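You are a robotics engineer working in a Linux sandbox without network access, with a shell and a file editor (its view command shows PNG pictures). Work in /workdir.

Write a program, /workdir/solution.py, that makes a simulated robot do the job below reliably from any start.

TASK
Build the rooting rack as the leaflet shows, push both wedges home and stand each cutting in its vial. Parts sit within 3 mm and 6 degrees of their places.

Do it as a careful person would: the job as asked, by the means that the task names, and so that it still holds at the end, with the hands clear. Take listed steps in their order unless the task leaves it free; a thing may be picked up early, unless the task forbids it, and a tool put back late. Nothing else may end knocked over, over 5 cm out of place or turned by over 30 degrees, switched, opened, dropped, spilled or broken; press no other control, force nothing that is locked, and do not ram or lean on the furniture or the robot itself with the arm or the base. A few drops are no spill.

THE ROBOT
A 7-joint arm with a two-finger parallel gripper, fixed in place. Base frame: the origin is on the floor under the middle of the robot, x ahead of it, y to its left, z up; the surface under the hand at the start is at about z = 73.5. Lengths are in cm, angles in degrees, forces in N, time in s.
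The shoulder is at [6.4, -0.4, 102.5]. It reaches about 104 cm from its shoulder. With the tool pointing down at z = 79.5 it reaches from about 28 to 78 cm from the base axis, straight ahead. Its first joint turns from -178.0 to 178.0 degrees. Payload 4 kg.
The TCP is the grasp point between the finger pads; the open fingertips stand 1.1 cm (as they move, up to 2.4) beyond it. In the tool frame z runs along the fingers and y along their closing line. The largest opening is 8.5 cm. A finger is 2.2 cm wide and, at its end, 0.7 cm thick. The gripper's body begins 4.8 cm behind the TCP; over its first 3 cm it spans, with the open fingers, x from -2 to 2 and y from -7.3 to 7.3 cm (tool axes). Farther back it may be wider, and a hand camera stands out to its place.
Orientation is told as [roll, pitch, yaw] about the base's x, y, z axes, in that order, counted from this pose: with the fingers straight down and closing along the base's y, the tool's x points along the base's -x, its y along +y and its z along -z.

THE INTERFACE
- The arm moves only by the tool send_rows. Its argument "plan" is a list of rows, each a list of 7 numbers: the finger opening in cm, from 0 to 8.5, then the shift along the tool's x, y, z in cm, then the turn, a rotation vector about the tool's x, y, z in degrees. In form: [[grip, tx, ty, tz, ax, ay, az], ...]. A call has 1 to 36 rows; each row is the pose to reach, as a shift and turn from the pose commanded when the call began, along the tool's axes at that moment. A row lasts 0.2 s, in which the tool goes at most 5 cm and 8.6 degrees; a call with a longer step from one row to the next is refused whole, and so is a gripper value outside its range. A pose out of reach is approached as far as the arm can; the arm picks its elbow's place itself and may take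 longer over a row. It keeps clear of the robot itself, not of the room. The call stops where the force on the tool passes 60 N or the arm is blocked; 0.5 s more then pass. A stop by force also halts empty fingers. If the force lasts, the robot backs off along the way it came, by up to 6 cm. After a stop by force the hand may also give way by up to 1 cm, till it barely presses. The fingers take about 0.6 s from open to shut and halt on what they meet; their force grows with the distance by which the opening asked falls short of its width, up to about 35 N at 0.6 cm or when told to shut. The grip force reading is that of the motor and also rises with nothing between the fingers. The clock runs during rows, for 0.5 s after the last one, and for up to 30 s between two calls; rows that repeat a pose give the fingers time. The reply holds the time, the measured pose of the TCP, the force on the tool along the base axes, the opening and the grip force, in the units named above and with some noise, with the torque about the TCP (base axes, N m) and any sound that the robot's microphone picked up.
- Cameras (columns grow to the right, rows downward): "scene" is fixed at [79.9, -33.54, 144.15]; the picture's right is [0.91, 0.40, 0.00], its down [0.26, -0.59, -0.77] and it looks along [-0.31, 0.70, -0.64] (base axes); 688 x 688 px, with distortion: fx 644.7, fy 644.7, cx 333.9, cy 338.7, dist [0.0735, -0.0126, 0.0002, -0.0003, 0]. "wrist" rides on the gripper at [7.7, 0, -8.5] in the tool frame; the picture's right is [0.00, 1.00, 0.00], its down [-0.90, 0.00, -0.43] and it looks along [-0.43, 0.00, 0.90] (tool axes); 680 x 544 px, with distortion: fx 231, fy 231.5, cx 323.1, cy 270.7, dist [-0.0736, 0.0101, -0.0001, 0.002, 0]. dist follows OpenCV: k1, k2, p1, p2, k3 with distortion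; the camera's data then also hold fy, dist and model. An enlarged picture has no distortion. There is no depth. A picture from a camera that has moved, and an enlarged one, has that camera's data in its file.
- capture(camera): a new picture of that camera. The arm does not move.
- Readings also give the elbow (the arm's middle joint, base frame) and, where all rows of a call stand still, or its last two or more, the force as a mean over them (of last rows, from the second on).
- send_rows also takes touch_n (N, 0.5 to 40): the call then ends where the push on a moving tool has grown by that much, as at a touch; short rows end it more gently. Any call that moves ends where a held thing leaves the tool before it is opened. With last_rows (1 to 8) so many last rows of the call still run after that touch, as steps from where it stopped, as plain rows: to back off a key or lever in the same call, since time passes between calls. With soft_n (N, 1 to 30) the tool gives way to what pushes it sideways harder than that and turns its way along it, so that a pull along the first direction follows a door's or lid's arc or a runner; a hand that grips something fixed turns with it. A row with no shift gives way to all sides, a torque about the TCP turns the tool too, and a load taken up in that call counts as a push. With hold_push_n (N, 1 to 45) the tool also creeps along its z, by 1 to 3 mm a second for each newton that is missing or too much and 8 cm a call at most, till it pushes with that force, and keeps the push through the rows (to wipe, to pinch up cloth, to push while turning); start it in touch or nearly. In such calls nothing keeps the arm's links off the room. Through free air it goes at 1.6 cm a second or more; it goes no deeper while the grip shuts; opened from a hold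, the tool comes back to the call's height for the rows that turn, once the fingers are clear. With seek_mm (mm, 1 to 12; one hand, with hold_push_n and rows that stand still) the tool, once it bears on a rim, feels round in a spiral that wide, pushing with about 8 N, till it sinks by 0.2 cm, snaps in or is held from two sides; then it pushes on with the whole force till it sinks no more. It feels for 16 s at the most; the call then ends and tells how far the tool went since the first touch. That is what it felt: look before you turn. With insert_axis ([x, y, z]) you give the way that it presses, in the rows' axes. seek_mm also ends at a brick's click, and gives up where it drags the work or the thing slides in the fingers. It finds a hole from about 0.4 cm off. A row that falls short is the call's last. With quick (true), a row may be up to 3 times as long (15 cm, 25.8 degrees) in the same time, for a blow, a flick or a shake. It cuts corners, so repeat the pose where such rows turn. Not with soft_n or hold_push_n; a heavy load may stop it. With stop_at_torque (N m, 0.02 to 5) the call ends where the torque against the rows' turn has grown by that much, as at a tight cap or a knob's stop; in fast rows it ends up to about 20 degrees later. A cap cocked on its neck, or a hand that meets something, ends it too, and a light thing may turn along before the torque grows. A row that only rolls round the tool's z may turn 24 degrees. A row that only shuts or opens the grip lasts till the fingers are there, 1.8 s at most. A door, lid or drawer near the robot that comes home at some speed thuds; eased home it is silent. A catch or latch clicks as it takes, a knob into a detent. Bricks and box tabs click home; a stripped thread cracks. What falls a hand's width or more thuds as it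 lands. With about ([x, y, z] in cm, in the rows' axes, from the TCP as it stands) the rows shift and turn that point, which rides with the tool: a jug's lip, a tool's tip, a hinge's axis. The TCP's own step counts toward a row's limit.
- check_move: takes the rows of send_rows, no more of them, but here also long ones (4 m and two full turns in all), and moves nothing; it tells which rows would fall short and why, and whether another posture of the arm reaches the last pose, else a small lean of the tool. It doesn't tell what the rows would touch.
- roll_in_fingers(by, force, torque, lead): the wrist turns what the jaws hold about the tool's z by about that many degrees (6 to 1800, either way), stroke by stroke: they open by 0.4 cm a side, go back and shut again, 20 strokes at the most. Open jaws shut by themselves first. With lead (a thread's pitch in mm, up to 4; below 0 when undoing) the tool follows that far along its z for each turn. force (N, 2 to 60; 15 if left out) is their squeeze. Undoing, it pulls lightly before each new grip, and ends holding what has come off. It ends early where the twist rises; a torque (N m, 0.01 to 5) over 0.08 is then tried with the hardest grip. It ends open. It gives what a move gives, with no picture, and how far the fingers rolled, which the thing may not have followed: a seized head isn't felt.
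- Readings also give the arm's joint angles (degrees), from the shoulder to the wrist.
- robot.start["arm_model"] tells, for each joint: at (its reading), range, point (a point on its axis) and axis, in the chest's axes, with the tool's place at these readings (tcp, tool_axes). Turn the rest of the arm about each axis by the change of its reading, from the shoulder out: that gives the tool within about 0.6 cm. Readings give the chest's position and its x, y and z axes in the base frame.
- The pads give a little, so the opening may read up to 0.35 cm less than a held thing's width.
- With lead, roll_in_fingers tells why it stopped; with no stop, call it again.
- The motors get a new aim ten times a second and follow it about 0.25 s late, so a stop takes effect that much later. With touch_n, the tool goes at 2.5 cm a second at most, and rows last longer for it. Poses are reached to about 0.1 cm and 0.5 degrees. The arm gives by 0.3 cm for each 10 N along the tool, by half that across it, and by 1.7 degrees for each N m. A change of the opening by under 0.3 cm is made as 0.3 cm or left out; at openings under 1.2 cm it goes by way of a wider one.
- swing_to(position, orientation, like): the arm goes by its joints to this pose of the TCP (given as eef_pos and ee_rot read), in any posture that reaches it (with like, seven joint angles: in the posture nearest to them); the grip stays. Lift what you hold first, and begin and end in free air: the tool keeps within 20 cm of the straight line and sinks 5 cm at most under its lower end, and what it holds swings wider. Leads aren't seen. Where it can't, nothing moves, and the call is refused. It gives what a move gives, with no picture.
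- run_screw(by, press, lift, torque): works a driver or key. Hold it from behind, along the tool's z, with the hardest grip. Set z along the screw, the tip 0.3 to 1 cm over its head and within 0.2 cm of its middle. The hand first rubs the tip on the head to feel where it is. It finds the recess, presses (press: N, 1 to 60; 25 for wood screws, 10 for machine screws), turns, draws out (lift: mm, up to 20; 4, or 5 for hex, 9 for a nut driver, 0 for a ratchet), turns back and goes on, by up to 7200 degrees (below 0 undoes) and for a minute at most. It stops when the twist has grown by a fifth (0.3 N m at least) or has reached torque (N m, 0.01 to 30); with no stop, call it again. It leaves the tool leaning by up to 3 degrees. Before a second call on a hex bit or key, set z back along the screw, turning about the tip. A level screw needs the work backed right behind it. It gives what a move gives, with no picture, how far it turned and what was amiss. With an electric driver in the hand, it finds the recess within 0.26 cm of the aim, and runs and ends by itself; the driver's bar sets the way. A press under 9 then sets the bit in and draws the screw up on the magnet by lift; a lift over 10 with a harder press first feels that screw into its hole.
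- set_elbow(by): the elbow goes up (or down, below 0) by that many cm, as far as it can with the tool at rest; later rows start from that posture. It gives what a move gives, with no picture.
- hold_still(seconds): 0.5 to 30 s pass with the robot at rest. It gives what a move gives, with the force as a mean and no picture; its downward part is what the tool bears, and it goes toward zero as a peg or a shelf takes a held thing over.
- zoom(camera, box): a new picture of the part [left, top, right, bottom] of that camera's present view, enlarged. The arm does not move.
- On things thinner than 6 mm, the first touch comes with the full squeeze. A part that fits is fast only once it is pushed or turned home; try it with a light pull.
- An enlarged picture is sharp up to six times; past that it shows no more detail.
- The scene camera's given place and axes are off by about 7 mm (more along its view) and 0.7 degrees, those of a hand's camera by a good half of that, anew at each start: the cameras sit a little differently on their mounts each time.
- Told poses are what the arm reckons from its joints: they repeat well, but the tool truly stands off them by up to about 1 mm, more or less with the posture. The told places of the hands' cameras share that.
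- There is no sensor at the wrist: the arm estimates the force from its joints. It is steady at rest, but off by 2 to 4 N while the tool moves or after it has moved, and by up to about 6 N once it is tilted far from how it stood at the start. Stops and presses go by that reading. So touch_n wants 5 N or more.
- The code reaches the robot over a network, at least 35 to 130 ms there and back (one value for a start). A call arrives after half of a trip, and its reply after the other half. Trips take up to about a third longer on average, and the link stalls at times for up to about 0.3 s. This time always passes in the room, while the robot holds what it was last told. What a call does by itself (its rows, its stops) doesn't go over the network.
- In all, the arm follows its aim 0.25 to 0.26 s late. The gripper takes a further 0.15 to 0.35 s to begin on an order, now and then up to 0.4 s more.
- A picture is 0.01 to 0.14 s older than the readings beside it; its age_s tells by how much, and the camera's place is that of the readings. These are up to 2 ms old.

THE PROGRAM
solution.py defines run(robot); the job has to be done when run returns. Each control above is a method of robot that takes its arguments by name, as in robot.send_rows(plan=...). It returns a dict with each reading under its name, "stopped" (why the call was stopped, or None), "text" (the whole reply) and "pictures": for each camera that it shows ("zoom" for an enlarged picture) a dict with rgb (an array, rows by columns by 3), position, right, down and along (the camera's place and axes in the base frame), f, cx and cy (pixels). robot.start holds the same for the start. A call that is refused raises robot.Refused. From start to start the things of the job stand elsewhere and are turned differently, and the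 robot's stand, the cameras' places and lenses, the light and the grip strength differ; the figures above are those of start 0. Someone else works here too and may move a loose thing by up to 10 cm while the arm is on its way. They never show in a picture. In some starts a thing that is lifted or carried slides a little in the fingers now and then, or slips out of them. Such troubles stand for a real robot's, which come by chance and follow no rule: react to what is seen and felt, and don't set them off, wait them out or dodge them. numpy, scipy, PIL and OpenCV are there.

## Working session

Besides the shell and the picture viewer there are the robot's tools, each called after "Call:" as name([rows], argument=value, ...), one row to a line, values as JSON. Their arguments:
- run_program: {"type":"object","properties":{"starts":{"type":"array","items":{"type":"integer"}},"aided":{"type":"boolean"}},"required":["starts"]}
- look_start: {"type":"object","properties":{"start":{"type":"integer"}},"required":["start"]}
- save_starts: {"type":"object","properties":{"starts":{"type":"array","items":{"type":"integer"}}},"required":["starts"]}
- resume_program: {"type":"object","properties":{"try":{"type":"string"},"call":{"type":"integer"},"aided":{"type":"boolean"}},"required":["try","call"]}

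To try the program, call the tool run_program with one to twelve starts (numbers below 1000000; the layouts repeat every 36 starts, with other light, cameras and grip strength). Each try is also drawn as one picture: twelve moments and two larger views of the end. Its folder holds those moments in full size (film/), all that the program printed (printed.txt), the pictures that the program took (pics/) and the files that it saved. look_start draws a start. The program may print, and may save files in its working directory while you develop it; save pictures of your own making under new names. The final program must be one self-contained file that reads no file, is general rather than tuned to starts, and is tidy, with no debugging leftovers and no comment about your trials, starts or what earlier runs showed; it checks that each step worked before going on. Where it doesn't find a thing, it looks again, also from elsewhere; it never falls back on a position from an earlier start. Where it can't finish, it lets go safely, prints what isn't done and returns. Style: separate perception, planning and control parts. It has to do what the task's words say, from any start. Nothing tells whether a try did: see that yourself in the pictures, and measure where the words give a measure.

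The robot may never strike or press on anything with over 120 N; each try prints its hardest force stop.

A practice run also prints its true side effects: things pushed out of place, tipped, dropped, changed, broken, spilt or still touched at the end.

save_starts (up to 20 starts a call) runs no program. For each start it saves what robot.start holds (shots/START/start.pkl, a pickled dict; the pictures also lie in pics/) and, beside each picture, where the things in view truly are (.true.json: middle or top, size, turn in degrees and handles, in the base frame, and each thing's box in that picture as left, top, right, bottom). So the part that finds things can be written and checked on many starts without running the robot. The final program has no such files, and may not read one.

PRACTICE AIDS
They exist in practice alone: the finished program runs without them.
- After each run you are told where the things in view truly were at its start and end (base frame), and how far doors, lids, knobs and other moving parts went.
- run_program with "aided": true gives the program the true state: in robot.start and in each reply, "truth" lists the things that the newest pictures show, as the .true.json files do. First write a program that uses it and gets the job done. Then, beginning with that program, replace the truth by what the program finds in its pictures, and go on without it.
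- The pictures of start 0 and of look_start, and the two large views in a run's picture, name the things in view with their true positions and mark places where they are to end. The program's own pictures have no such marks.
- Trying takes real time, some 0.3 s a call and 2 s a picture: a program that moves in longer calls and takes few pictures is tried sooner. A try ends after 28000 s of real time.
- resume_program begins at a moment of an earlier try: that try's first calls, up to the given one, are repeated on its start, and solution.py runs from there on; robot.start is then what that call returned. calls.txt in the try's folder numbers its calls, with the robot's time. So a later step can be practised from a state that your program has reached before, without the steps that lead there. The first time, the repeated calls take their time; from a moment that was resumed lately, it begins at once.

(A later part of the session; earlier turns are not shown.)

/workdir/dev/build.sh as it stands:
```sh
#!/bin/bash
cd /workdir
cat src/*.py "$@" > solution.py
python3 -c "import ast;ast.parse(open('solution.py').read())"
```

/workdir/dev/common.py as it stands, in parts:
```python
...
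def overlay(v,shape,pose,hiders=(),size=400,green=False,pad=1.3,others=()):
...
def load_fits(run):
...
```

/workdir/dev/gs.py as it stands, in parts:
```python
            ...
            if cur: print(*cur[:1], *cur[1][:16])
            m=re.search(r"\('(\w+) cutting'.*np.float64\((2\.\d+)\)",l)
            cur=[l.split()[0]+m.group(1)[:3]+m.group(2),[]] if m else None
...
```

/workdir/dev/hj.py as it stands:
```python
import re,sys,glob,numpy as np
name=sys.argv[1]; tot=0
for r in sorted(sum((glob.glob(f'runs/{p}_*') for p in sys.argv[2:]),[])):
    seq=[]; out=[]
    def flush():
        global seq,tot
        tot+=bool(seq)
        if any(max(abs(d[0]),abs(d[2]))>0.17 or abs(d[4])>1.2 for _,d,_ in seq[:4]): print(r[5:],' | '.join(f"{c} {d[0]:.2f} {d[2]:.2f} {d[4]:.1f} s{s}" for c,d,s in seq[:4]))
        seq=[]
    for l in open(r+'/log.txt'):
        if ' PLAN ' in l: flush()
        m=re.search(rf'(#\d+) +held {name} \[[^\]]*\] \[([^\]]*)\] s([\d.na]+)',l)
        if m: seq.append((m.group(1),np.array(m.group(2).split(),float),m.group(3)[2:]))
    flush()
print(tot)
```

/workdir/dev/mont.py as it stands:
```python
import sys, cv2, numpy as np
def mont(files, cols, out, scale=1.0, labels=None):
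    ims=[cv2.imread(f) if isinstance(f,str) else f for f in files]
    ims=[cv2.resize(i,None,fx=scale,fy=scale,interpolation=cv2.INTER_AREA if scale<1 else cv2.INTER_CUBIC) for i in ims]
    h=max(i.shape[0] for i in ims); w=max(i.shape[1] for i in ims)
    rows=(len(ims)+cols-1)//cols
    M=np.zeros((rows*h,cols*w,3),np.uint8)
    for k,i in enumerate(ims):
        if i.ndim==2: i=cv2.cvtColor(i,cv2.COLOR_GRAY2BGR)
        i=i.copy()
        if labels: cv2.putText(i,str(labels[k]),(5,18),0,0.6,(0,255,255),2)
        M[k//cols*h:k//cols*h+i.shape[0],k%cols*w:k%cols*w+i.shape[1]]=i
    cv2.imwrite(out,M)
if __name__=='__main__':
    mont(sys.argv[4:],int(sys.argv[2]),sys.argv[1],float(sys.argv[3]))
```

Call:
run_program(starts=[8,13,14,15,18,16,17,19,21,22])

```text
start 8: the program ran to its end; ended at 1056 s after 736 calls; force stops 0; side effects: none; picture: runs/051_start8/film.png
truly, at the start (base frame, cm): side cheek middle [34.4, 57.0, 79.6], turned -45.0 degrees; locking wedge middle [19.1, 67.5, 75.4], turned -67.0 degrees; side cheek middle [66.2, 25.2, 79.6], turned -45.0 degrees; locking wedge middle [60.1, 38.9, 75.4], turned 136.0 degrees; top rail middle [36.9, 27.7, 76.1], turned -45.0 degrees; rooting vial middle [38.4, 38.4, 79.9], turned -109.0 degrees; tradescantia cutting middle [72.1, 29.7, 75.7], turned -141.0 degrees; rooting vial middle [23.9, 51.9, 79.9], turned 102.0 degrees; pothos cutting middle [61.0, 23.8, 76.1], turned 27.0 degrees; rooting vial middle [42.1, 30.7, 79.9], turned -12.0 degrees; coleus cutting middle [74.1, 19.6, 75.8], turned -115.0 degrees; rooting vial middle [16.0, 59.8, 79.9], turned 180.0 degrees; philodendron cutting middle [74.1, 8.7, 75.8], turned 119.0 degrees; slate sign middle [27.3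, 65.5, 76.8], turned -45.0 degrees; work board middle [44.1, 34.9, 76.6], turned -45.0 degrees; rooting rack base middle [49.3, 40.1, 75.4], turned -45.0 degrees
truly, at the end (base frame, cm): side cheek middle [39.5, 49.9, 80.2], turned -45.0 degrees; locking wedge middle [39.4, 50.0, 84.4], turned -45.0 degrees; side cheek middle [59.0, 30.3, 80.2], turned -45.0 degrees; locking wedge middle [59.1, 30.2, 84.4], turned 135.0 degrees; top rail middle [49.2, 40.1, 82.9], turned -45.0 degrees; rooting vial middle [42.4, 47.0, 80.7], turned -94.0 degrees; tradescantia cutting middle [42.5, 47.0, 87.8], turned -123.0 degrees; rooting vial middle [47.0, 42.3, 80.7], turned 60.0 degrees; pothos cutting middle [47.0, 42.3, 87.7], turned -35.0 degrees; rooting vial middle [51.5, 37.9, 80.7], turned 63.0 degrees; coleus cutting middle [51.6, 37.9, 87.7], turned -146.0 degrees; rooting vial middle [56.0, 33.3, 80.7], turned 105.0 degrees; philodendron cutting middle [56.1, 33.3, 87.8], turned 152.0 degrees; slate sign middle [46.8, 37.6, 77.2], turned -45.0 degrees; rooting rack base middle [49.2, 40.1, 75.4], turned -45.0 degrees; work board middle [44.1, 34.9, 76.6], turned -45.0 degrees
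vial 4: the vial has slid in the fingers
green cutting: the green cutting has slid in the fingers
Not done: nothing
calls 732 real 1380 t 1055.5

start 13: the program ran to its end; ended at 859 s after 643 calls; force stops 0; side effects: none; picture: runs/051_start13/film.png
truly, at the start (base frame, cm): side cheek middle [59.6, 16.0, 79.6], turned -90.0 degrees; locking wedge middle [48.7, -3.5, 75.4], turned -58.0 degrees; side cheek middle [59.7, -29.0, 79.6], turned -90.0 degrees; locking wedge middle [66.1, -26.1, 75.4], turned -69.0 degrees; top rail middle [40.7, -6.5, 76.1], turned -90.0 degrees; rooting vial middle [56.0, 26.8, 79.9], turned 14.0 degrees; tradescantia cutting middle [48.2, -16.1, 75.8], turned 158.0 degrees; rooting vial middle [54.9, 21.1, 79.9], turned 23.0 degrees; pothos cutting middle [61.0, -33.6, 75.8], turned -73.0 degrees; rooting vial middle [48.9, 5.0, 79.9], turned -30.0 degrees; coleus cutting middle [47.7, -25.4, 75.8], turned 165.0 degrees; rooting vial middle [52.7, 35.4, 79.9], turned 59.0 degrees; philodendron cutting middle [55.2, -39.8, 75.8], turned -162.0 degrees; slate sign middle [60.6, 27.0, 76.8], turned -90.0 degrees; work board middle [50.9, -6.5, 76.6], turned -90.0 degrees
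truly, at the end (base frame, cm): side cheek middle [58.2, 7.3, 80.2], turned -90.0 degrees; locking wedge middle [58.2, 7.5, 84.4], turned -90.0 degrees; side cheek middle [58.2, -20.3, 80.2], turned -90.0 degrees; locking wedge middle [58.2, -20.6, 84.4], turned 90.0 degrees; top rail middle [58.2, -6.5, 82.9], turned -90.0 degrees; rooting vial middle [58.2, -16.1, 80.7], turned 14.0 degrees; tradescantia cutting middle [58.2, 3.0, 87.8], turned 54.0 degrees; rooting vial middle [58.2, -3.3, 80.7], turned 23.0 degrees; pothos cutting middle [58.3, -3.4, 87.7], turned 152.0 degrees; rooting vial middle [58.2, 3.1, 80.7], turned -45.0 degrees; coleus cutting middle [58.2, -9.8, 87.7], turned 159.0 degrees; rooting vial middle [58.2, -9.7, 80.7], turned 58.0 degrees; philodendron cutting middle [58.2, -16.2, 87.8], turned 121.0 degrees; slate sign middle [54.7, -6.5, 77.2], turned -90.0 degrees; rooting rack base middle [58.2, -6.5, 75.4], turned -90.0 degrees; work board middle [50.9, -6.5, 76.6], turned -90.0 degrees
Not done: nothing
calls 643 real 1221 t 858.7

start 14: the program ran to its end; ended at 852 s after 621 calls; force stops 0; side effects: none; picture: runs/051_start14/film.png
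truly, at the start (base frame, cm): side cheek middle [30.9, 53.5, 79.6], turned -45.0 degrees; locking wedge middle [14.9, 58.0, 75.4], turned -17.0 degrees; side cheek middle [62.7, 21.7, 79.6], turned -45.0 degrees; locking wedge middle [40.2, 25.7, 75.4], turned 103.0 degrees; top rail middle [33.3, 24.1, 76.1], turned -45.0 degrees; rooting vial middle [29.6, 62.7, 79.9], turned 34.0 degrees; tradescantia cutting middle [72.7, 9.2, 75.8], turned 120.0 degrees; rooting vial middle [34.9, 58.7, 79.9], turned -12.0 degrees; pothos cutting middle [24.5, 25.0, 75.8], turned -132.0 degrees; rooting vial middle [6.9, 47.9, 79.9], turned 126.0 degrees; coleus cutting middle [49.3, 19.3, 75.8], turned 16.0 degrees; rooting vial middle [16.8, 46.0, 79.9], turned 18.0 degrees; philodendron cutting middle [47.4, 5.6, 75.8], turned -104.0 degrees; slate sign middle [23.8, 62.0, 76.8], turned -45.0 degrees; work board middle [40.6, 31.4, 76.6], turned -45.0 degrees; rooting rack base middle [45.7, 36.5, 75.4], turned -45.0 degrees
truly, at the end (base frame, cm): side cheek middle [35.9, 46.3, 80.2], turned -45.0 degrees; locking wedge middle [35.8, 46.4, 84.4], turned -45.0 degrees; side cheek middle [55.4, 26.7, 80.2], turned -45.0 degrees; locking wedge middle [55.5, 26.5, 84.4], turned 135.0 degrees; top rail middle [45.6, 36.4, 82.9], turned -45.0 degrees; rooting vial middle [47.9, 34.2, 80.7], turned -22.0 degrees; tradescantia cutting middle [38.9, 43.2, 87.8], turned 69.0 degrees; rooting vial middle [38.9, 43.3, 80.7], turned -46.0 degrees; pothos cutting middle [43.4, 38.7, 87.7], turned -163.0 degrees; rooting vial middle [52.4, 29.6, 80.7], turned 126.0 degrees; coleus cutting middle [47.9, 34.2, 87.7], turned -176.0 degrees; rooting vial middle [43.4, 38.7, 80.7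], turned 22.0 degrees; philodendron cutting middle [52.4, 29.6, 87.8], turned -164.0 degrees; slate sign middle [43.2, 34.1, 77.2], turned -45.0 degrees; rooting rack base middle [45.7, 36.5, 75.4], turned -45.0 degrees; work board middle [40.6, 31.4, 76.6], turned -45.0 degrees
yellow cutting: the yellow cutting has slid in the fingers
Not done: nothing
calls 621 real 1243 t 851.8

start 15: the program ran to its end; ended at 1003 s after 611 calls; force stops 0; side effects: none; picture: runs/051_start15/film.png
truly, at the start (base frame, cm): side cheek middle [27.3, 57.0, 79.6], turned -45.0 degrees; locking wedge middle [7.0, 46.5, 75.4], turned 128.0 degrees; side cheek middle [59.2, 25.2, 79.6], turned -45.0 degrees; locking wedge middle [36.7, 34.5, 75.4], turned 93.0 degrees; top rail middle [29.8, 27.7, 76.1], turned -45.0 degrees; rooting vial middle [36.3, 68.7, 74.9], turned 137.0 degrees; tradescantia cutting middle [65.4, 29.0, 75.8], turned 34.0 degrees; rooting vial middle [8.1, 54.0, 79.9], turned -35.0 degrees; pothos cutting middle [49.2, 23.0, 76.1], turned -16.0 degrees; rooting vial middle [22.2, 47.0, 79.9], turned 87.0 degrees; coleus cutting middle [62.6, 1.6, 75.7], turned 30.0 degrees; rooting vial middle [0.5, 51.1, 79.9], turned 104.0 degrees; philodendron cutting middle [57.1, -3.0, 75.8], turned 150.0 degrees; slate sign middle [20.3, 65.5, 76.8], turned -45.0 degrees; work board middle [37.1, 34.9, 76.6], turned -45.0 degrees; rooting rack base middle [42.2, 40.1, 75.4], turned -45.0 degrees
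truly, at the end (base frame, cm): side cheek middle [32.4, 49.8, 80.2], turned -45.0 degrees; locking wedge middle [52.1, 30.2, 84.4], turned 135.0 degrees; side cheek middle [51.9, 30.3, 80.2], turned -45.0 degrees; locking wedge middle [32.3, 50.0, 84.4], turned -45.0 degrees; top rail middle [42.2, 40.1, 82.9], turned -45.0 degrees; rooting vial middle [36.3, 68.7, 74.9], turned 137.0 degrees; tradescantia cutting middle [65.4, 29.0, 75.8], turned 34.0 degrees; rooting vial middle [40.0, 42.4, 80.7], turned -35.0 degrees; pothos cutting middle [69.6, 15.8, 75.8], turned 74.0 degrees; rooting vial middle [35.4, 46.9, 80.7], turned 87.0 degrees; coleus cutting middle [62.6, 1.5, 75.7], turned 29.0 degrees; rooting vial middle [44.5, 37.8, 80.7], turned 104.0 degrees; philodendron cutting middle [57.1, -3.0, 75.8], turned 150.0 degrees; slate sign middle [39.7, 37.6, 77.2], turned -45.0 degrees; leaflet middle [59.7, 58.4, 86.8], turned -46.0 degrees; rooting rack base middle [42.2, 40.1, 75.4], turned -45.0 degrees
vial 2: the vial lies otherwise than it seemed
vial 4: no vial is to be had
vial 4: the vial lies otherwise than it seemed
vial 4: no vial is to be had
vial 4: the vial lies otherwise than it seemed
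vial 4: no vial is to be had
vial 4: the vial lies otherwise than it seemed
vial 4: no vial is to be had
vial 4: the vial lies otherwise than it seemed
vial 4: no vial is to be had
vial 4: the vial lies otherwise than it seemed
vial 4: no vial is to be had
vial 4: the vial lies otherwise than it seemed
vial 4: no vial is to be had
vial 4: the vial lies otherwise than it seemed
vial 4: no vial is to be had
vial 4: the vial lies otherwise than it seemed
Giving up: the vial 4 could not be fitted.
Not done: vial 4, purple cutting, green cutting, red cutting, yellow cutting
calls 611 real 1146 t 1003.4

start 18: the program ran to its end; ended at 1051 s after 748 calls; force stops 0; side effects: none; picture: runs/051_start18/film.png
truly, at the start (base frame, cm): side cheek middle [34.4, 50.0, 79.6], turned -45.0 degrees; locking wedge middle [39.2, 28.1, 75.4], turned -168.0 degrees; side cheek middle [66.2, 18.1, 79.6], turned -45.0 degrees; locking wedge middle [72.4, 0.7, 75.4], turned -4.0 degrees; top rail middle [36.9, 20.6, 76.1], turned -45.0 degrees; rooting vial middle [6.4, 44.0, 79.9], turned -117.0 degrees; tradescantia cutting middle [54.4, -3.2, 75.6], turned -48.0 degrees; rooting vial middle [44.5, 25.5, 79.9], turned 49.0 degrees; pothos cutting middle [49.9, 2.8, 75.8], turned 47.0 degrees; rooting vial middle [17.9, 35.6, 79.9], turned -155.0 degrees; coleus cutting middle [64.6, 9.4, 75.8], turned 179.0 degrees; rooting vial middle [21.8, 58.5, 79.9], turned 70.0 degrees; philodendron cutting middle [71.5, 11.4, 75.8], turned -140.0 degrees; slate sign middle [27.3, 58.4, 76.8], turned -45.0 degrees; work board middle [44.1, 27.9, 76.6], turned -45.0 degrees; rooting rack base middle [49.3, 33.0, 75.4], turned -45.0 degrees
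truly, at the end (base frame, cm): side cheek middle [39.4, 42.9, 80.2], turned -45.0 degrees; locking wedge middle [39.3, 43.0, 84.4], turned -45.0 degrees; side cheek middle [58.9, 23.4, 80.2], turned -45.0 degrees; locking wedge middle [59.1, 23.2, 84.4], turned 135.0 degrees; top rail middle [49.1, 33.1, 82.9], turned -45.0 degrees; rooting vial middle [56.0, 26.4, 80.7], turned -117.0 degrees; tradescantia cutting middle [42.4, 39.9, 87.8], turned 79.0 degrees; rooting vial middle [51.5, 30.9, 80.7], turned 123.0 degrees; pothos cutting middle [47.0, 35.4, 87.7], turned -179.0 degrees; rooting vial middle [42.4, 39.9, 80.7], turned 160.0 degrees; coleus cutting middle [51.5, 31.0, 87.7], turned -156.0 degrees; rooting vial middle [46.9, 35.4, 80.7], turned 70.0 degrees; philodendron cutting middle [55.9, 26.4, 87.8], turned -163.0 degrees; slate sign middle [46.7, 30.7, 77.2], turned -45.0 degrees; rooting rack base middle [49.2, 33.1, 75.4], turned -45.0 degrees; work board middle [44.1, 27.9, 76.6], turned -45.0 degrees
slate: the vial is not where it was
vial 1: the vial is not where it was
Not done: nothing
calls 748 real 1324 t 1051.3

start 16: the program ran to its end; ended at 876 s after 649 calls; force stops 0; side effects: none; picture: runs/051_start16/film.png
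truly, at the start (base frame, cm): side cheek middle [34.4, 50.0, 79.6], turned -45.0 degrees; locking wedge middle [37.6, 31.9, 75.4], turned 138.0 degrees; side cheek middle [66.2, 18.1, 79.6], turned -45.0 degrees; locking wedge middle [70.7, 9.1, 75.4], turned 144.0 degrees; top rail middle [36.9, 20.6, 76.1], turned -45.0 degrees; rooting vial middle [11.7, 47.1, 79.9], turned 162.0 degrees; tradescantia cutting middle [56.6, 9.2, 75.8], turned 46.0 degrees; rooting vial middle [21.1, 62.9, 79.9], turned 53.0 degrees; pothos cutting middle [68.7, 1.8, 75.8], turned -71.0 degrees; rooting vial middle [21.1, 43.0, 79.9], turned 150.0 degrees; coleus cutting middle [43.4, 26.1, 75.8], turned 61.0 degrees; rooting vial middle [24.9, 53.6, 79.9], turned 83.0 degrees; philodendron cutting middle [50.3, 1.9, 75.7], turned -17.0 degrees; slate sign middle [27.3, 58.4, 76.8], turned -45.0 degrees; work board middle [44.1, 27.9, 76.6], turned -45.0 degrees; rooting rack base middle [49.3, 33.0, 75.4], turned -45.0 degrees
truly, at the end (base frame, cm): side cheek middle [39.4, 42.8, 80.2], turned -45.0 degrees; locking wedge middle [39.3, 42.9, 84.4], turned -45.0 degrees; side cheek middle [58.9, 23.3, 80.2], turned -45.0 degrees; locking wedge middle [59.1, 23.1, 84.4], turned 135.0 degrees; top rail middle [49.1, 33.0, 82.9], turned -45.0 degrees; rooting vial middle [51.4, 30.8, 80.7], turned 163.0 degrees; tradescantia cutting middle [42.4, 39.8, 87.8], turned 69.0 degrees; rooting vial middle [56.0, 26.2, 80.7], turned 54.0 degrees; pothos cutting middle [46.9, 35.3, 87.7], turned -148.0 degrees; rooting vial middle [42.4, 39.8, 80.7], turned 105.0 degrees; coleus cutting middle [51.4, 30.8, 87.7], turned -175.0 degrees; rooting vial middle [46.9, 35.4, 80.7], turned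 84.0 degrees; philodendron cutting middle [56.0, 26.3, 87.8], turned -161.0 degrees; slate sign middle [46.7, 30.6, 77.2], turned -45.0 degrees; rooting rack base middle [49.2, 33.0, 75.4], turned -45.0 degrees; work board middle [44.1, 27.9, 76.6], turned -45.0 degrees
Not done: nothing
calls 649 real 1252 t 875.5

start 17: the program ran to its end; ended at 926 s after 699 calls; force stops 0; side effects: none; picture: runs/051_start17/film.png
truly, at the start (base frame, cm): side cheek middle [34.4, 50.0, 79.6], turned -45.0 degrees; locking wedge middle [37.0, 29.1, 75.4], turned -62.0 degrees; side cheek middle [66.2, 18.1, 79.6], turned -45.0 degrees; locking wedge middle [57.8, -3.4, 75.4], turned -36.0 degrees; top rail middle [36.9, 20.6, 76.1], turned -45.0 degrees; rooting vial middle [9.1, 49.1, 79.9], turned 50.0 degrees; tradescantia cutting middle [62.5, 4.5, 75.8], turned -130.0 degrees; rooting vial middle [10.4, 42.9, 79.9], turned 32.0 degrees; pothos cutting middle [43.7, 25.3, 75.8], turned 39.0 degrees; rooting vial middle [21.8, 58.6, 79.9], turned -62.0 degrees; coleus cutting middle [72.3, 13.8, 75.8], turned 127.0 degrees; rooting vial middle [26.2, 51.8, 79.9], turned -137.0 degrees; philodendron cutting middle [71.2, -3.7, 75.8], turned 103.0 degrees; slate sign middle [27.3, 58.4, 76.8], turned -45.0 degrees; work board middle [44.1, 27.9, 76.6], turned -45.0 degrees; rooting rack base middle [49.2, 33.0, 75.4], turned -45.0 degrees
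truly, at the end (base frame, cm): side cheek middle [39.5, 42.8, 80.2], turned -45.0 degrees; locking wedge middle [39.4, 42.9, 84.4], turned -45.0 degrees; side cheek middle [59.0, 23.2, 80.2], turned -45.0 degrees; locking wedge middle [59.2, 23.1, 84.4], turned 135.0 degrees; top rail middle [49.3, 33.0, 82.9], turned -45.0 degrees; rooting vial middle [56.1, 26.2, 80.7], turned 50.0 degrees; tradescantia cutting middle [42.5, 39.7, 87.8], turned 69.0 degrees; rooting vial middle [51.5, 30.8, 80.7], turned -58.0 degrees; pothos cutting middle [47.1, 35.3, 87.7], turned -149.0 degrees; rooting vial middle [47.1, 35.3, 80.7], turned -62.0 degrees; coleus cutting middle [51.6, 30.8, 87.7], turned 170.0 degrees; rooting vial middle [42.5, 39.7, 80.7], turned -136.0 degrees; philodendron cutting middle [56.1, 26.3, 87.8], turned -156.0 degrees; slate sign middle [46.8, 30.5, 77.2], turned -45.0 degrees; rooting rack base middle [49.3, 33.0, 75.4], turned -45.0 degrees; work board middle [44.1, 27.9, 76.6], turned -45.0 degrees
right wedge: the wedge has slid in the fingers
right wedge: the wedge has slid in the fingers
right wedge: the wedge has slid in the fingers
right wedge: the wedge has slid in the fingers
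Not done: nothing
calls 699 real 1278 t 925.6

start 19: the program ran to its end; ended at 685 s after 492 calls; force stops 0; side effects: none; picture: runs/051_start19/film.png
truly, at the start (base frame, cm): side cheek middle [60.6, -37.9, 79.6], turned -135.0 degrees; locking wedge middle [61.2, -33.8, 75.4], turned -68.0 degrees; side cheek middle [28.7, -69.8, 79.6], turned -135.0 degrees; locking wedge middle [32.9, -48.2, 75.4], turned 32.0 degrees; top rail middle [31.2, -40.4, 76.1], turned -135.0 degrees; rooting vial middle [47.3, -18.3, 79.9], turned 71.0 degrees; tradescantia cutting middle [21.0, -79.4, 75.8], turned 166.0 degrees; rooting vial middle [49.1, -28.6, 79.9], turned -73.0 degrees; pothos cutting middle [43.2, -41.6, 75.8], turned 139.0 degrees; rooting vial middle [66.0, -16.3, 79.9], turned 20.0 degrees; coleus cutting middle [11.3, -67.8, 75.8], turned -43.0 degrees; rooting vial middle [55.9, -52.2, 79.9], turned 132.0 degrees; philodendron cutting middle [5.7, -63.7, 75.8], turned 155.0 degrees; slate sign middle [69.0, -30.9, 76.8], turned -135.0 degrees; work board middle [38.5, -47.7, 76.6], turned -135.0 degrees; rooting rack base middle [43.6, -52.8, 75.4], turned -135.0 degrees
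truly, at the end (base frame, cm): side cheek middle [53.4, -43.1, 80.2], turned -135.0 degrees; locking wedge middle [53.6, -42.9, 84.4], turned -135.0 degrees; side cheek middle [33.9, -62.6, 80.2], turned -135.0 degrees; locking wedge middle [25.0, -67.6, 75.7], turned 129.0 degrees; top rail middle [43.6, -52.8, 82.9], turned -135.0 degrees; rooting vial middle [47.3, -18.3, 79.9], turned 71.0 degrees; tradescantia cutting middle [21.0, -79.4, 75.8], turned 166.0 degrees; rooting vial middle [49.1, -28.6, 79.9], turned -73.0 degrees; pothos cutting middle [43.2, -41.6, 75.8], turned 139.0 degrees; rooting vial middle [66.0, -16.3, 79.9], turned 20.0 degrees; coleus cutting middle [11.3, -67.8, 75.8], turned -43.0 degrees; rooting vial middle [55.9, -52.2, 79.9], turned 132.0 degrees; philodendron cutting middle [5.7, -63.7, 75.8], turned 155.0 degrees; slate sign middle [41.1, -50.4, 77.2], turned -135.0 degrees; rooting rack base middle [43.6, -52.8, 75.4], turned -135.0 degrees; leaflet middle [53.7, -75.6, 86.8], turned -129.0 degrees
right cheek: the cheek has slid in the fingers
right wedge: the wedge lies otherwise than it seemed
right wedge: the wedge is not where it was
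right wedge: the wedge has slid in the fingers
right wedge: the wedge has slid in the fingers
right wedge: the wedge has slid in the fingers
right wedge: the wedge does not sit in its place
right wedge: no wedge is to be had
right wedge: the wedge lies otherwise than it seemed
right wedge: no wedge is to be had
right wedge: no wedge is to be had
right wedge: the wedge has slid in the fingers
right wedge: the wedge has slid in the fingers
right wedge: the wedge lies otherwise than it seemed
right wedge: the wedge has slid in the fingers
Giving up: the right wedge could not be fitted.
Not done: right wedge, vial 1, vial 2, vial 3, vial 4, purple cutting, green cutting, red cutting, yellow cutting
calls 492 real 934 t 685.2

start 21: the program ran to its end; ended at 1094 s after 774 calls; force stops 0; side effects: none; picture: runs/051_start21/film.png
truly, at the start (base frame, cm): side cheek middle [27.3, 57.0, 79.6], turned -45.0 degrees; locking wedge middle [12.6, 53.0, 75.4], turned -153.0 degrees; side cheek middle [59.1, 25.2, 79.6], turned -45.0 degrees; locking wedge middle [33.4, 37.3, 75.4], turned 88.0 degrees; top rail middle [29.8, 27.7, 76.1], turned -45.0 degrees; rooting vial middle [39.3, 29.0, 79.9], turned -20.0 degrees; tradescantia cutting middle [62.8, 9.6, 75.8], turned 136.0 degrees; rooting vial middle [31.0, 73.3, 74.9], turned 134.0 degrees; pothos cutting middle [53.6, 0.1, 75.8], turned -33.0 degrees; rooting vial middle [25.2, 51.1, 79.9], turned 141.0 degrees; coleus cutting middle [45.4, 18.7, 75.8], turned -20.0 degrees; rooting vial middle [17.3, 62.1, 79.9], turned -7.0 degrees; philodendron cutting middle [62.0, 1.1, 75.8], turned 146.0 degrees; slate sign middle [20.3, 65.5, 76.8], turned -45.0 degrees; work board middle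 [37.1, 34.9, 76.6], turned -45.0 degrees; rooting rack base middle [42.2, 40.1, 75.4], turned -45.0 degrees
truly, at the end (base frame, cm): side cheek middle [32.5, 49.8, 80.2], turned -45.0 degrees; locking wedge middle [52.1, 30.2, 84.4], turned 135.0 degrees; side cheek middle [52.0, 30.3, 80.2], turned -45.0 degrees; locking wedge middle [32.3, 50.0, 84.4], turned -45.0 degrees; top rail middle [42.2, 40.1, 82.9], turned -45.0 degrees; rooting vial middle [40.0, 42.3, 80.7], turned 13.0 degrees; tradescantia cutting middle [35.5, 46.9, 87.8], turned -144.0 degrees; rooting vial middle [49.0, 33.3, 80.7], turned 22.0 degrees; pothos cutting middle [40.0, 42.4, 87.7], turned -137.0 degrees; rooting vial middle [35.5, 46.9, 80.7], turned 125.0 degrees; coleus cutting middle [44.4, 37.9, 87.7], turned 10.0 degrees; rooting vial middle [44.4, 37.8, 80.7], turned -84.0 degrees; philodendron cutting middle [49.1, 33.3, 87.8], turned -149.0 degrees; slate sign middle [39.7, 37.6, 77.2], turned -45.0 degrees; leaflet middle [63.5, 47.3, 86.8], turned -45.0 degrees; rooting rack base middle [42.2, 40.1, 75.4], turned -45.0 degrees
right cheek: the cheek has slid in the fingers
vial 1: the vial is not where it was
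vial 3: the vial lies otherwise than it seemed
vial 3: the vial has slid in the fingers
vial 4: no vial is to be had
vial 4: the vial is not where it was
vial 4: the vial has slid in the fingers
vial 4: the vial lies otherwise than it seemed
purple cutting: the purple cutting has slid in the fingers
Not done: nothing
calls 770 real 1499 t 1093.7

start 22: the program ran to its end; ended at 1196 s after 792 calls; force stops 0; side effects: none; picture: runs/051_start22/film.png
truly, at the start (base frame, cm): side cheek middle [34.4, 64.1, 79.6], turned -45.0 degrees; locking wedge middle [30.9, 60.3, 75.4], turned -48.0 degrees; side cheek middle [66.2, 32.3, 79.6], turned -45.0 degrees; locking wedge middle [41.8, 21.6, 75.4], turned 121.0 degrees; top rail middle [36.9, 34.8, 76.1], turned -45.0 degrees; rooting vial middle [10.0, 59.0, 79.9], turned -46.0 degrees; tradescantia cutting middle [71.4, 29.8, 75.8], turned -50.0 degrees; rooting vial middle [12.2, 64.9, 79.9], turned -58.0 degrees; pothos cutting middle [74.2, 21.2, 75.8], turned 153.0 degrees; rooting vial middle [31.9, 73.3, 79.9], turned -125.0 degrees; coleus cutting middle [45.2, 38.1, 75.8], turned 77.0 degrees; rooting vial middle [23.9, 69.2, 79.9], turned -128.0 degrees; philodendron cutting middle [67.0, 7.3, 75.8], turned -103.0 degrees; slate sign middle [27.3, 72.6, 76.8], turned -45.0 degrees; work board middle [44.1, 42.0, 76.6], turned -45.0 degrees; rooting rack base middle [49.3, 47.1, 75.4], turned -45.0 degrees
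truly, at the end (base frame, cm): side cheek middle [39.5, 56.9, 80.2], turned -45.0 degrees; locking wedge middle [39.3, 57.1, 84.4], turned -45.0 degrees; side cheek middle [59.0, 37.4, 80.2], turned -45.0 degrees; locking wedge middle [59.2, 37.3, 84.4], turned 135.0 degrees; top rail middle [49.3, 47.2, 82.9], turned -45.0 degrees; rooting vial middle [56.1, 40.4, 80.7], turned -91.0 degrees; tradescantia cutting middle [42.5, 53.9, 87.8], turned 173.0 degrees; rooting vial middle [47.0, 49.5, 80.7], turned -87.0 degrees; pothos cutting middle [47.0, 49.4, 87.7], turned 166.0 degrees; rooting vial middle [51.6, 44.9, 80.7], turned -155.0 degrees; coleus cutting middle [51.6, 44.9, 87.7], turned -146.0 degrees; rooting vial middle [42.5, 54.0, 80.7], turned -143.0 degrees; philodendron cutting middle [56.1, 40.4, 87.8], turned -163.0 degrees; slate sign middle [46.8, 44.7, 77.2], turned -45.0 degrees; rooting rack base middle [49.3, 47.1, 75.4], turned -45.0 degrees; work board middle [44.1, 42.0, 76.6], turned -45.0 degrees
slate: the vial is not where it was
left wedge: the wedge is not where it was
left wedge: the wedge was not gripped
right wedge: the wedge is not where it was
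right wedge: the wedge was not gripped
Not done: nothing
calls 792 real 1473 t 1195.8
```

```bash
cd /workdir; grep -n "found vial\|right_way\|PLAN vial\|PRINT" runs/051_start15/log.txt | sed 's/np.float64//g; s/array//g; s/  */ /g' | cut -c1-160 | head -42
```

```text
21:#25 found vial (([-37.29, -21.65, 0. ]), ([0., 0., 1.])) 0.51
22:#25 found vial (([-24.42, 21.58, 0.5 ]), ([ 0.03, -1. , 0. ])) 0.45
23:#25 found vial (([-34. , -14.24, 0. ]), ([0., 0., 1.])) 0.42
24:#25 found vial (([-18.99, -9.23, 0. ]), ([0., 0., 1.])) 0.42
416:#300 PLAN vial 1 ('vial', ([-18.99, -9.23, 0. ]), '>', ([-9.6, 0. , 0.8]), True, (2.8), 0, 0, (0.1))
461:#333 PLAN vial 2 ('vial', ([-24.42, 21.58, 0.5 ]), '>', ([-3.2, 0. , 0.8]), True, (2.8), 30, 60, (3.0))
468:#338 fit right_way_round rack [338] [ 0.02 0.01 -0.01 0.19 -0.08 0. ] s0.25 at [-24.48 21.62 0.52]
469:#338 fit right_way_round rack [338] [-0. -0.04 -0.01 0.07 -0.1 -0. ] s0.46 at [-24.21 10.6 0.53]
471:#338 PRINT vial 2: the vial lies otherwise than it seemed
474:#339 PLAN vial 2 ('vial', ([-34. , -14.24, 0. ]), '>', ([-3.2, 0. , 0.8]), True, (2.8), 0, 0, (0.2))
520:#373 PLAN vial 3 ('vial', ([-37.29, -21.65, 0. ]), '>', ([3.2, 0. , 0.8]), True, (2.8), 0, 0, (0.3))
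566:#408 PLAN vial 4 None
567:#408 PRINT vial 4: no vial is to be had
584:#428 found vial (([-24.36, 21.6 , 0.5 ]), ([ 0.01, -1. , 0. ])) 0.44
587:#428 PLAN vial 4 ('vial', ([-24.36, 21.6 , 0.5 ]), '>', ([9.6, 0. , 0.8]), True, (2.8), 50, 40, (5.2))
593:#432 fit right_way_round rack [432] [-0.01 0. -0. 0.31 0.19 -0. ] s0.32 at [-24.51 21.65 0.53]
594:#432 fit right_way_round rack [432] [-0.02 -0.03 -0. -0.07 -0.21 -0. ] s0.43 at [-24.22 10.65 0.54]
596:#432 PRINT vial 4: the vial lies otherwise than it seemed
599:#433 PLAN vial 4 None
600:#433 PRINT vial 4: no vial is to be had
617:#453 found vial (([-24.41, 21.59, 0.5 ]), ([ 0.02, -1. , 0. ])) 0.47
620:#453 PLAN vial 4 ('vial', ([-24.41, 21.59, 0.5 ]), '>', ([9.6, 0. , 0.8]), True, (2.8), 50, 40, (4.3))
626:#457 fit right_way_round rack [457] [ 0. 0. -0. 0.25 0.06 0. ] s0.33 at [-24.5 21.64 0.53]
627:#457 fit right_way_round rack [457] [-0.03 -0.04 -0. -0.08 -0.25 -0. ] s0.45 at [-24.23 10.64 0.55]
629:#457 PRINT vial 4: the vial lies otherwise than it seemed
632:#458 PLAN vial 4 None
633:#458 PRINT vial 4: no vial is to be had
650:#478 found vial (([-24.32, 21.58, 0.5 ]), ([ 0.01, -1. , 0. ])) 0.43
653:#478 PLAN vial 4 ('vial', ([-24.32, 21.58, 0.5 ]), '>', ([9.6, 0. , 0.8]), True, (2.8), 50, 40, (5.2))
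660:#483 fit right_way_round rack [483] [-0.01 0.01 -0. 0.29 0.09 -0. ] s0.33 at [-24.53 21.65 0.54]
661:#483 fit right_way_round rack [483] [-0.02 -0.04 -0. -0. -0.16 0. ] s0.44 at [-24.23 10.65 0.54]
663:#483 PRINT vial 4: the vial lies otherwise than it seemed
666:#484 PLAN vial 4 None
667:#484 PRINT vial 4: no vial is to be had
684:#504 found vial (([-24.42, 21.59, 0.5 ]), ([ 0.03, -1. , 0. ])) 0.45
687:#504 PLAN vial 4 ('vial', ([-24.42, 21.59, 0.5 ]), '>', ([9.6, 0. , 0.8]), True, (2.8), 50, 40, (4.3))
693:#508 fit right_way_round rack [508] [-0.03 -0.01 -0. 0.28 0.25 -0. ] s0.34 at [-24.51 21.64 0.52]
694:#508 fit right_way_round rack [508] [-0.03 -0.02 -0. -0.09 -0.27 -0. ] s0.43 at [-24.2 10.64 0.53]
696:#508 PRINT vial 4: the vial lies otherwise than it seemed
699:#509 PLAN vial 4 None
700:#509 PRINT vial 4: no vial is to be had
717:#529 found vial (([-24.4, 21.6, 0.5]), ([ 0.03, -1. , 0. ])) 0.47
```

```bash
cd /workdir; grep "found wedge\|held WEDGE\|PLAN right w\|PRINT\|SEATED\|confirm WEDGE" runs/051_start19/log.txt | sed 's/np.float64//g; s/array//g; s/  */ /g' | cut -c1-160 | awk '!/confirm/ || !s[$1]++' | sed -n 14,90p
```

```text
#222 SEATED left wedge [0.01 0.01]
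#222 PLAN right wedge ('wedge', ([ 4.3 , -10.85, 0. ]), '>', ([15.7, 0. , 9. ]), True, (1.2), 10, 10, (1.4))
#227 fit confirm WEDGE [226, 227] [ 0.01 -0.02 0. 0. 0. 0.04] s0.61 at [ 4.3 -10.83 0. ]
#230 fit confirm WEDGE [229, 230] [-0.47 0.8 0. 0. 0. 2.27] s0.27 at [ 4.56 -11.77 0. ]
#230 PRINT right wedge: the wedge lies otherwise than it seemed
#231 PLAN right wedge ('wedge', ([ 4.14, -12.89, 0. ]), '>', ([15.7, 0. , 9. ]), True, (1.2), 0, 0, (4.3))
#235 fit confirm WEDGE [234, 235] [ 0.1 -0.43 0. 0. 0. -2.82] s0.03 at [ 4.04 -12.4 0. ]
#235 PRINT right wedge: the wedge is not where it was
#255 found wedge (([ 8.92, -8.73, 0. ]), ([0., 0., 1.])) 0.78
#255 PLAN right wedge ('wedge', ([ 8.92, -8.73, 0. ]), '>', ([15.7, 0. , 9. ]), True, (1.2), 0, 0, (2.2))
#259 fit confirm WEDGE [258, 259] [0.01 0.01 0. 0. 0. 0.15] s0.71 at [ 8.91 -8.74 -0. ]
#262 fit confirm WEDGE [261, 262] [0.04 0.02 0. 0. 0. 0.2 ] s0.65 at [ 8.87 -8.76 -0. ]
#271 held WEDGE [268, 269, 271] [ 0.03 0.01 0.02 -0. -0.01 -0. ] s0.63 at [16.63 -0.03 12.46]
#276 held WEDGE [273, 274, 276] [-0.5 0.03 0.63 -0. -1.41 -0. ] s0.67 at [16.9 -0.03 8.66]
#276 PRINT right wedge: the wedge has slid in the fingers
#282 held WEDGE [279, 280, 282] [ 0.56 0.01 -0.54 0.04 -2.17 0.08] s0.71 at [17.08 -0.04 13.18]
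#282 PRINT right wedge: the wedge has slid in the fingers
#288 held WEDGE [285, 286, 288] [-0.67 -0.07 0.63 0.03 1.59 0. ] s0.55 at [16.03 0.02 11.77]
#288 PRINT right wedge: the wedge has slid in the fingers
#294 held WEDGE [291, 292, 294] [ 0.04 0.04 0.04 -0.02 0.21 -0.03] s0.51 at [16.63 -0. 12.5 ]
#299 held WEDGE [296, 297, 299] [ 0.01 -0. 0.01 0. 0.02 -0. ] s0.50 at [17.47 -0.02 9.22]
#305 held WEDGE [302, 303, 305] [ 0.61 0.01 -0.57 -0.01 0.78 0. ] s0.55 at [16.35 0. 9.59]
#311 SEATED right wedge False
#311 PRINT right wedge: the wedge does not sit in its place
#331 found wedge (([18.45, 0.24, 0. ]), ([0., 0., 1.])) 0.5
#331 PLAN right wedge None
#331 PRINT right wedge: no wedge is to be had
#351 found wedge (([18.46, 0.23, 0. ]), ([0., 0., 1.])) 0.49
#351 PLAN right wedge ('wedge', ([18.48, 0.12, 0.19]), '>', ([15.7, 0. , 9. ]), True, (1.2), 2, 0, (5.6))
#356 fit confirm WEDGE [355, 356] [-0.05 -0.01 0. 0. 0. -0.57] s0.52 at [18.53 0.15 0.19]
#359 fit confirm WEDGE [358, 359] [-0.02 0.04 0. 0. 0. 0.43] s0.46 at [18.55 0.1 0.19]
#359 PRINT right wedge: the wedge lies otherwise than it seemed
#360 PLAN right wedge None
#360 PRINT right wedge: no wedge is to be had
#380 found wedge (([18.49, 0.17, 0. ]), ([0., 0., 1.])) 0.47
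#380 PLAN right wedge None
#380 PRINT right wedge: no wedge is to be had
#400 found wedge (([18.49, 0.26, 0. ]), ([0., 0., 1.])) 0.51
#400 PLAN right wedge ('wedge', ([18.5 , 0.21, -0.16]), '>', ([ 14.52, -20. , 0. ]), False, (1.2), 6, 10, (6.5))
#404 fit confirm WEDGE [403, 404] [ 0.01 0.08 0. 0. 0. -1.79] s0.61 at [18.49 0.16 -0.16]
#407 fit confirm WEDGE [406, 407] [ 0.06 0.05 -0. -0. 0. 0.25] s0.49 at [18.43 0.11 -0.16]
#416 held WEDGE [413, 414, 416] [ 1.39 -0. -0.7 -0.02 0.16 0.01] s0.51 at [ 13.04 -19.95 12.91]
#416 PRINT right wedge: the wedge has slid in the fingers
#422 held WEDGE [419, 420, 422] [ 0.83 -0.03 -0.75 -0.07 -14.03 -0.08] s0.59 at [ 13.89 -20.03 12.89]
#422 PRINT right wedge: the wedge has slid in the fingers
#428 held WEDGE [425, 426, 428] [-0.04 0.07 -0.02 -0. 0.02 0.03] s0.46 at [ 14.46 -20.22 13.24]
#433 PLAN right wedge ('wedge', ([ 14.45, -20.26, 0. ]), '>', ([15.7, 0. , 9. ]), True, (1.2), 10, 10, (1.5))
#437 fit confirm WEDGE [436, 437] [-0.61 -0.07 0. 0. 0. -3.09] s0.42 at [ 13.86 -20.08 0. ]
#437 PRINT right wedge: the wedge lies otherwise than it seemed
#438 PLAN right wedge ('wedge', ([ 13.12, -19.58, 0. ]), '>', ([15.7, 0. , 9. ]), True, (1.2), 10, 10, (1.5))
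#442 fit confirm WEDGE [441, 442] [-0.41 -0.01 0. 0. 0. -1.73] s0.49 at [ 12.75 -19.4 0. ]
#445 fit confirm WEDGE [444, 445] [-0.08 0.01 0. 0. 0. 1.14] s0.43 at [ 12.71 -19.32 0. ]
#455 held WEDGE [452, 453, 455] [-0.62 -0.04 -0.16 -0.02 -1.37 0.06] s0.48 at [15.89 -0.02 12.55]
#455 PRINT right wedge: the wedge has slid in the fingers
#461 held WEDGE [458, 459, 461] [-0.01 0.02 -0.01 -0. -0.06 0.01] s0.49 at [16.57 0.01 12.51]
#466 held WEDGE [463, 464, 466] [ 0.02 -0.02 0.02 0. 0.12 0.01] s0.43 at [17.45 0.03 9.19]
#472 held WEDGE [469, 470, 472] [ 0.7 0. -0.2 -0.03 2.3 0.06] s0.53 at [16.46 -0.02 9.32]
#477 held WEDGE [474, 475, 477] [-0. -0.06 -0. 0. -0.03 0.01] s0.44 at [17.21 0.1 9.04]
#483 held WEDGE [480, 481, 483] [ 0. 0.05 -0. -0.01 -0.01 -0.01] s0.43 at [15.7 0.05 9.06]
#489 SEATED right wedge [1.58 1.01]
#490 PRINT Giving up: the right wedge could not be fitted.
#492 PRINT Not done: right wedge, vial 1, vial 2, vial 3, vial 4, purple cutting, green cutting, red cutting, yellow cutting
#492 PRINT calls 492 real 934 t 685.2
```

```bash
cd /workdir; dev/build.sh; cat dev/show2.py; python3 dev/hj.py WEDGE 051 | tail -20; SZ=330 COLS=6 dev/py dev/show2.py 051_start19 268:in_hand 273:in_hand 279:in_hand 285:in_hand 302:in_hand 469:in_hand
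```

```text
from common import *
# show2 RUN call[:who]... : whole picture with fitted rack and (cyan) part
run=sys.argv[1]; F=load_fits(run); ims=[]; size=int(os.environ.get('SZ',760))
for a in sys.argv[2:]:
    c,_,who=a.partition(':'); c=int(c)
    fs=[f for f in F if c in f['calls'] and who in f['who']]; f=fs[0]; v=f['get']()[f['calls'].index(c)]
    k=size/v.size[0]; im=cv2.resize(bgr(v),None,fx=k,fy=k,interpolation=cv2.INTER_CUBIC)
    po=f['pose'] if os.environ.get('IN') else f['out']
    for pc in visible_pieces(v,f['shape'],po,f['hiders']):
        for q in (v.project(apply(po,pc[::2]))+0.5)*k-0.5: cv2.circle(im,(int(round(q[0])),int(round(q[1]))),1,(0,0,255),-1)
    cv2.putText(im,f"{c} {f['who']} {f['s']:.2f}",(4,14),0,0.5,(255,255,255)); ims.append(cv2.copyMakeBorder(im,0,size-len(im),0,0,0))
n=int(os.environ.get('COLS',2))
while len(ims)%n: ims.append(0*ims[0])
cv2.imwrite('view/a.png',np.vstack([np.hstack(ims[i:i+n]) for i in range(0,len(ims),n)]))
051_start14 #186 -0.02 0.00 0.1 s36 | #191 -0.07 0.24 0.6 s57 | #197 -0.00 0.01 0.0 s39
051_start14 #231 -0.04 -0.04 -0.1 s47 | #236 0.02 0.10 0.3 s38 | #242 0.72 -0.12 2.0 s47
051_start15 #259 -0.02 -0.03 -0.0 s54 | #264 0.01 0.01 0.1 s52 | #270 0.29 -0.65 -12.1 s48
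051_start16 #234 -0.03 0.02 0.1 s56 | #239 0.05 0.01 0.1 s51 | #245 0.54 1.45 -35.1 s52
051_start17 #232 -0.06 -0.03 -0.0 s73 | #237 -0.98 1.51 10.4 s59 | #243 0.01 -0.01 0.1 s44 | #248 0.47 -0.52 -4.3 s52
051_start19 #271 0.03 0.02 -0.0 s63 | #276 -0.50 0.63 -1.4 s67 | #282 0.56 -0.54 -2.2 s71 | #288 -0.67 0.63 1.6 s55
051_start19 #416 1.39 -0.70 0.2 s51 | #422 0.83 -0.75 -14.0 s59 | #428 -0.04 -0.02 0.0 s46
051_start19 #455 -0.62 -0.16 -1.4 s48 | #461 -0.01 -0.01 -0.1 s49 | #466 0.02 0.02 0.1 s43 | #472 0.70 -0.20 2.3 s53
24
```

View /workdir/view/a.png

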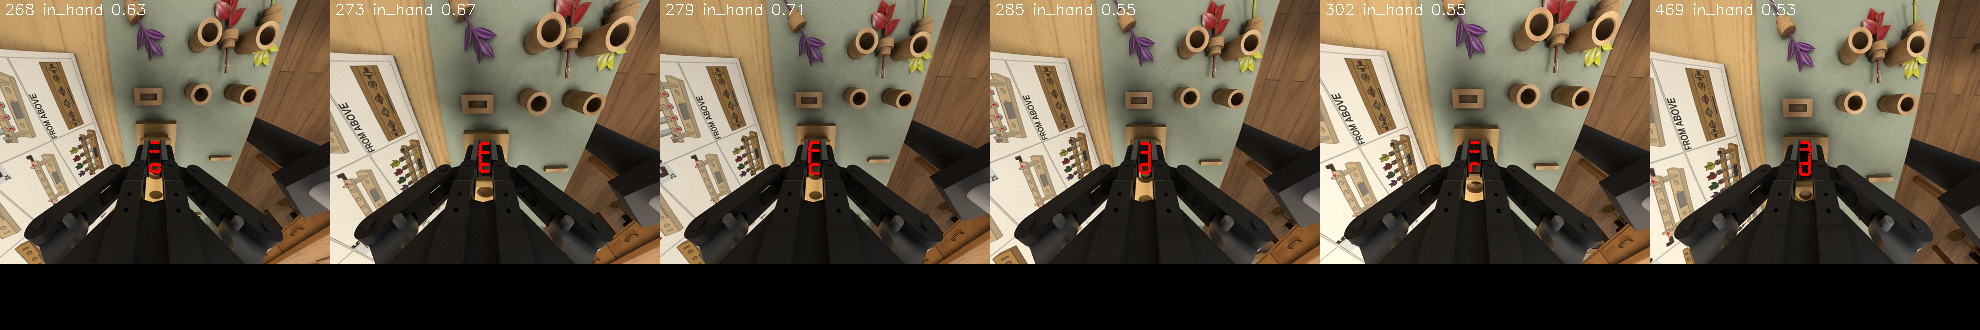

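```bash
cd /workdir; cat > dev/sh.py <<'E'
from common import *
# sh RUN call ... : in-hand zoom views with prior (cyan) and fit (red)
ims=[]
for a in sys.argv[1:]:
    if not a.isdigit(): F=load_fits(a); continue
    f=next(f for f in F if int(a) in f['calls'] and f['who']=='in_hand'); V=f['get'](); col=[]
    for v in (V[1],V[-1]):
        v.rgb=255*(v.rgb/255)**0.6; im=overlay(v,f['shape'],f['out'],f['hiders'],320,others=[(f['shape'],f['pose'])],pad=1.5); col.append(im)
    cv2.putText(col[0],f"{a} {f['s']:.2f}",(4,14),0,0.5,(255,255,255)); ims.append(np.vstack(col))
while len(ims)%5: ims.append(0*ims[0])
cv2.imwrite('view/a.png',np.vstack([np.hstack(ims[i:i+5]) for i in range(0,len(ims),5)]))
E
dev/py dev/sh.py 051_start19 268 273 279 285 302 413 452 469 051_start17 237 248
```

```text
(no output)
```

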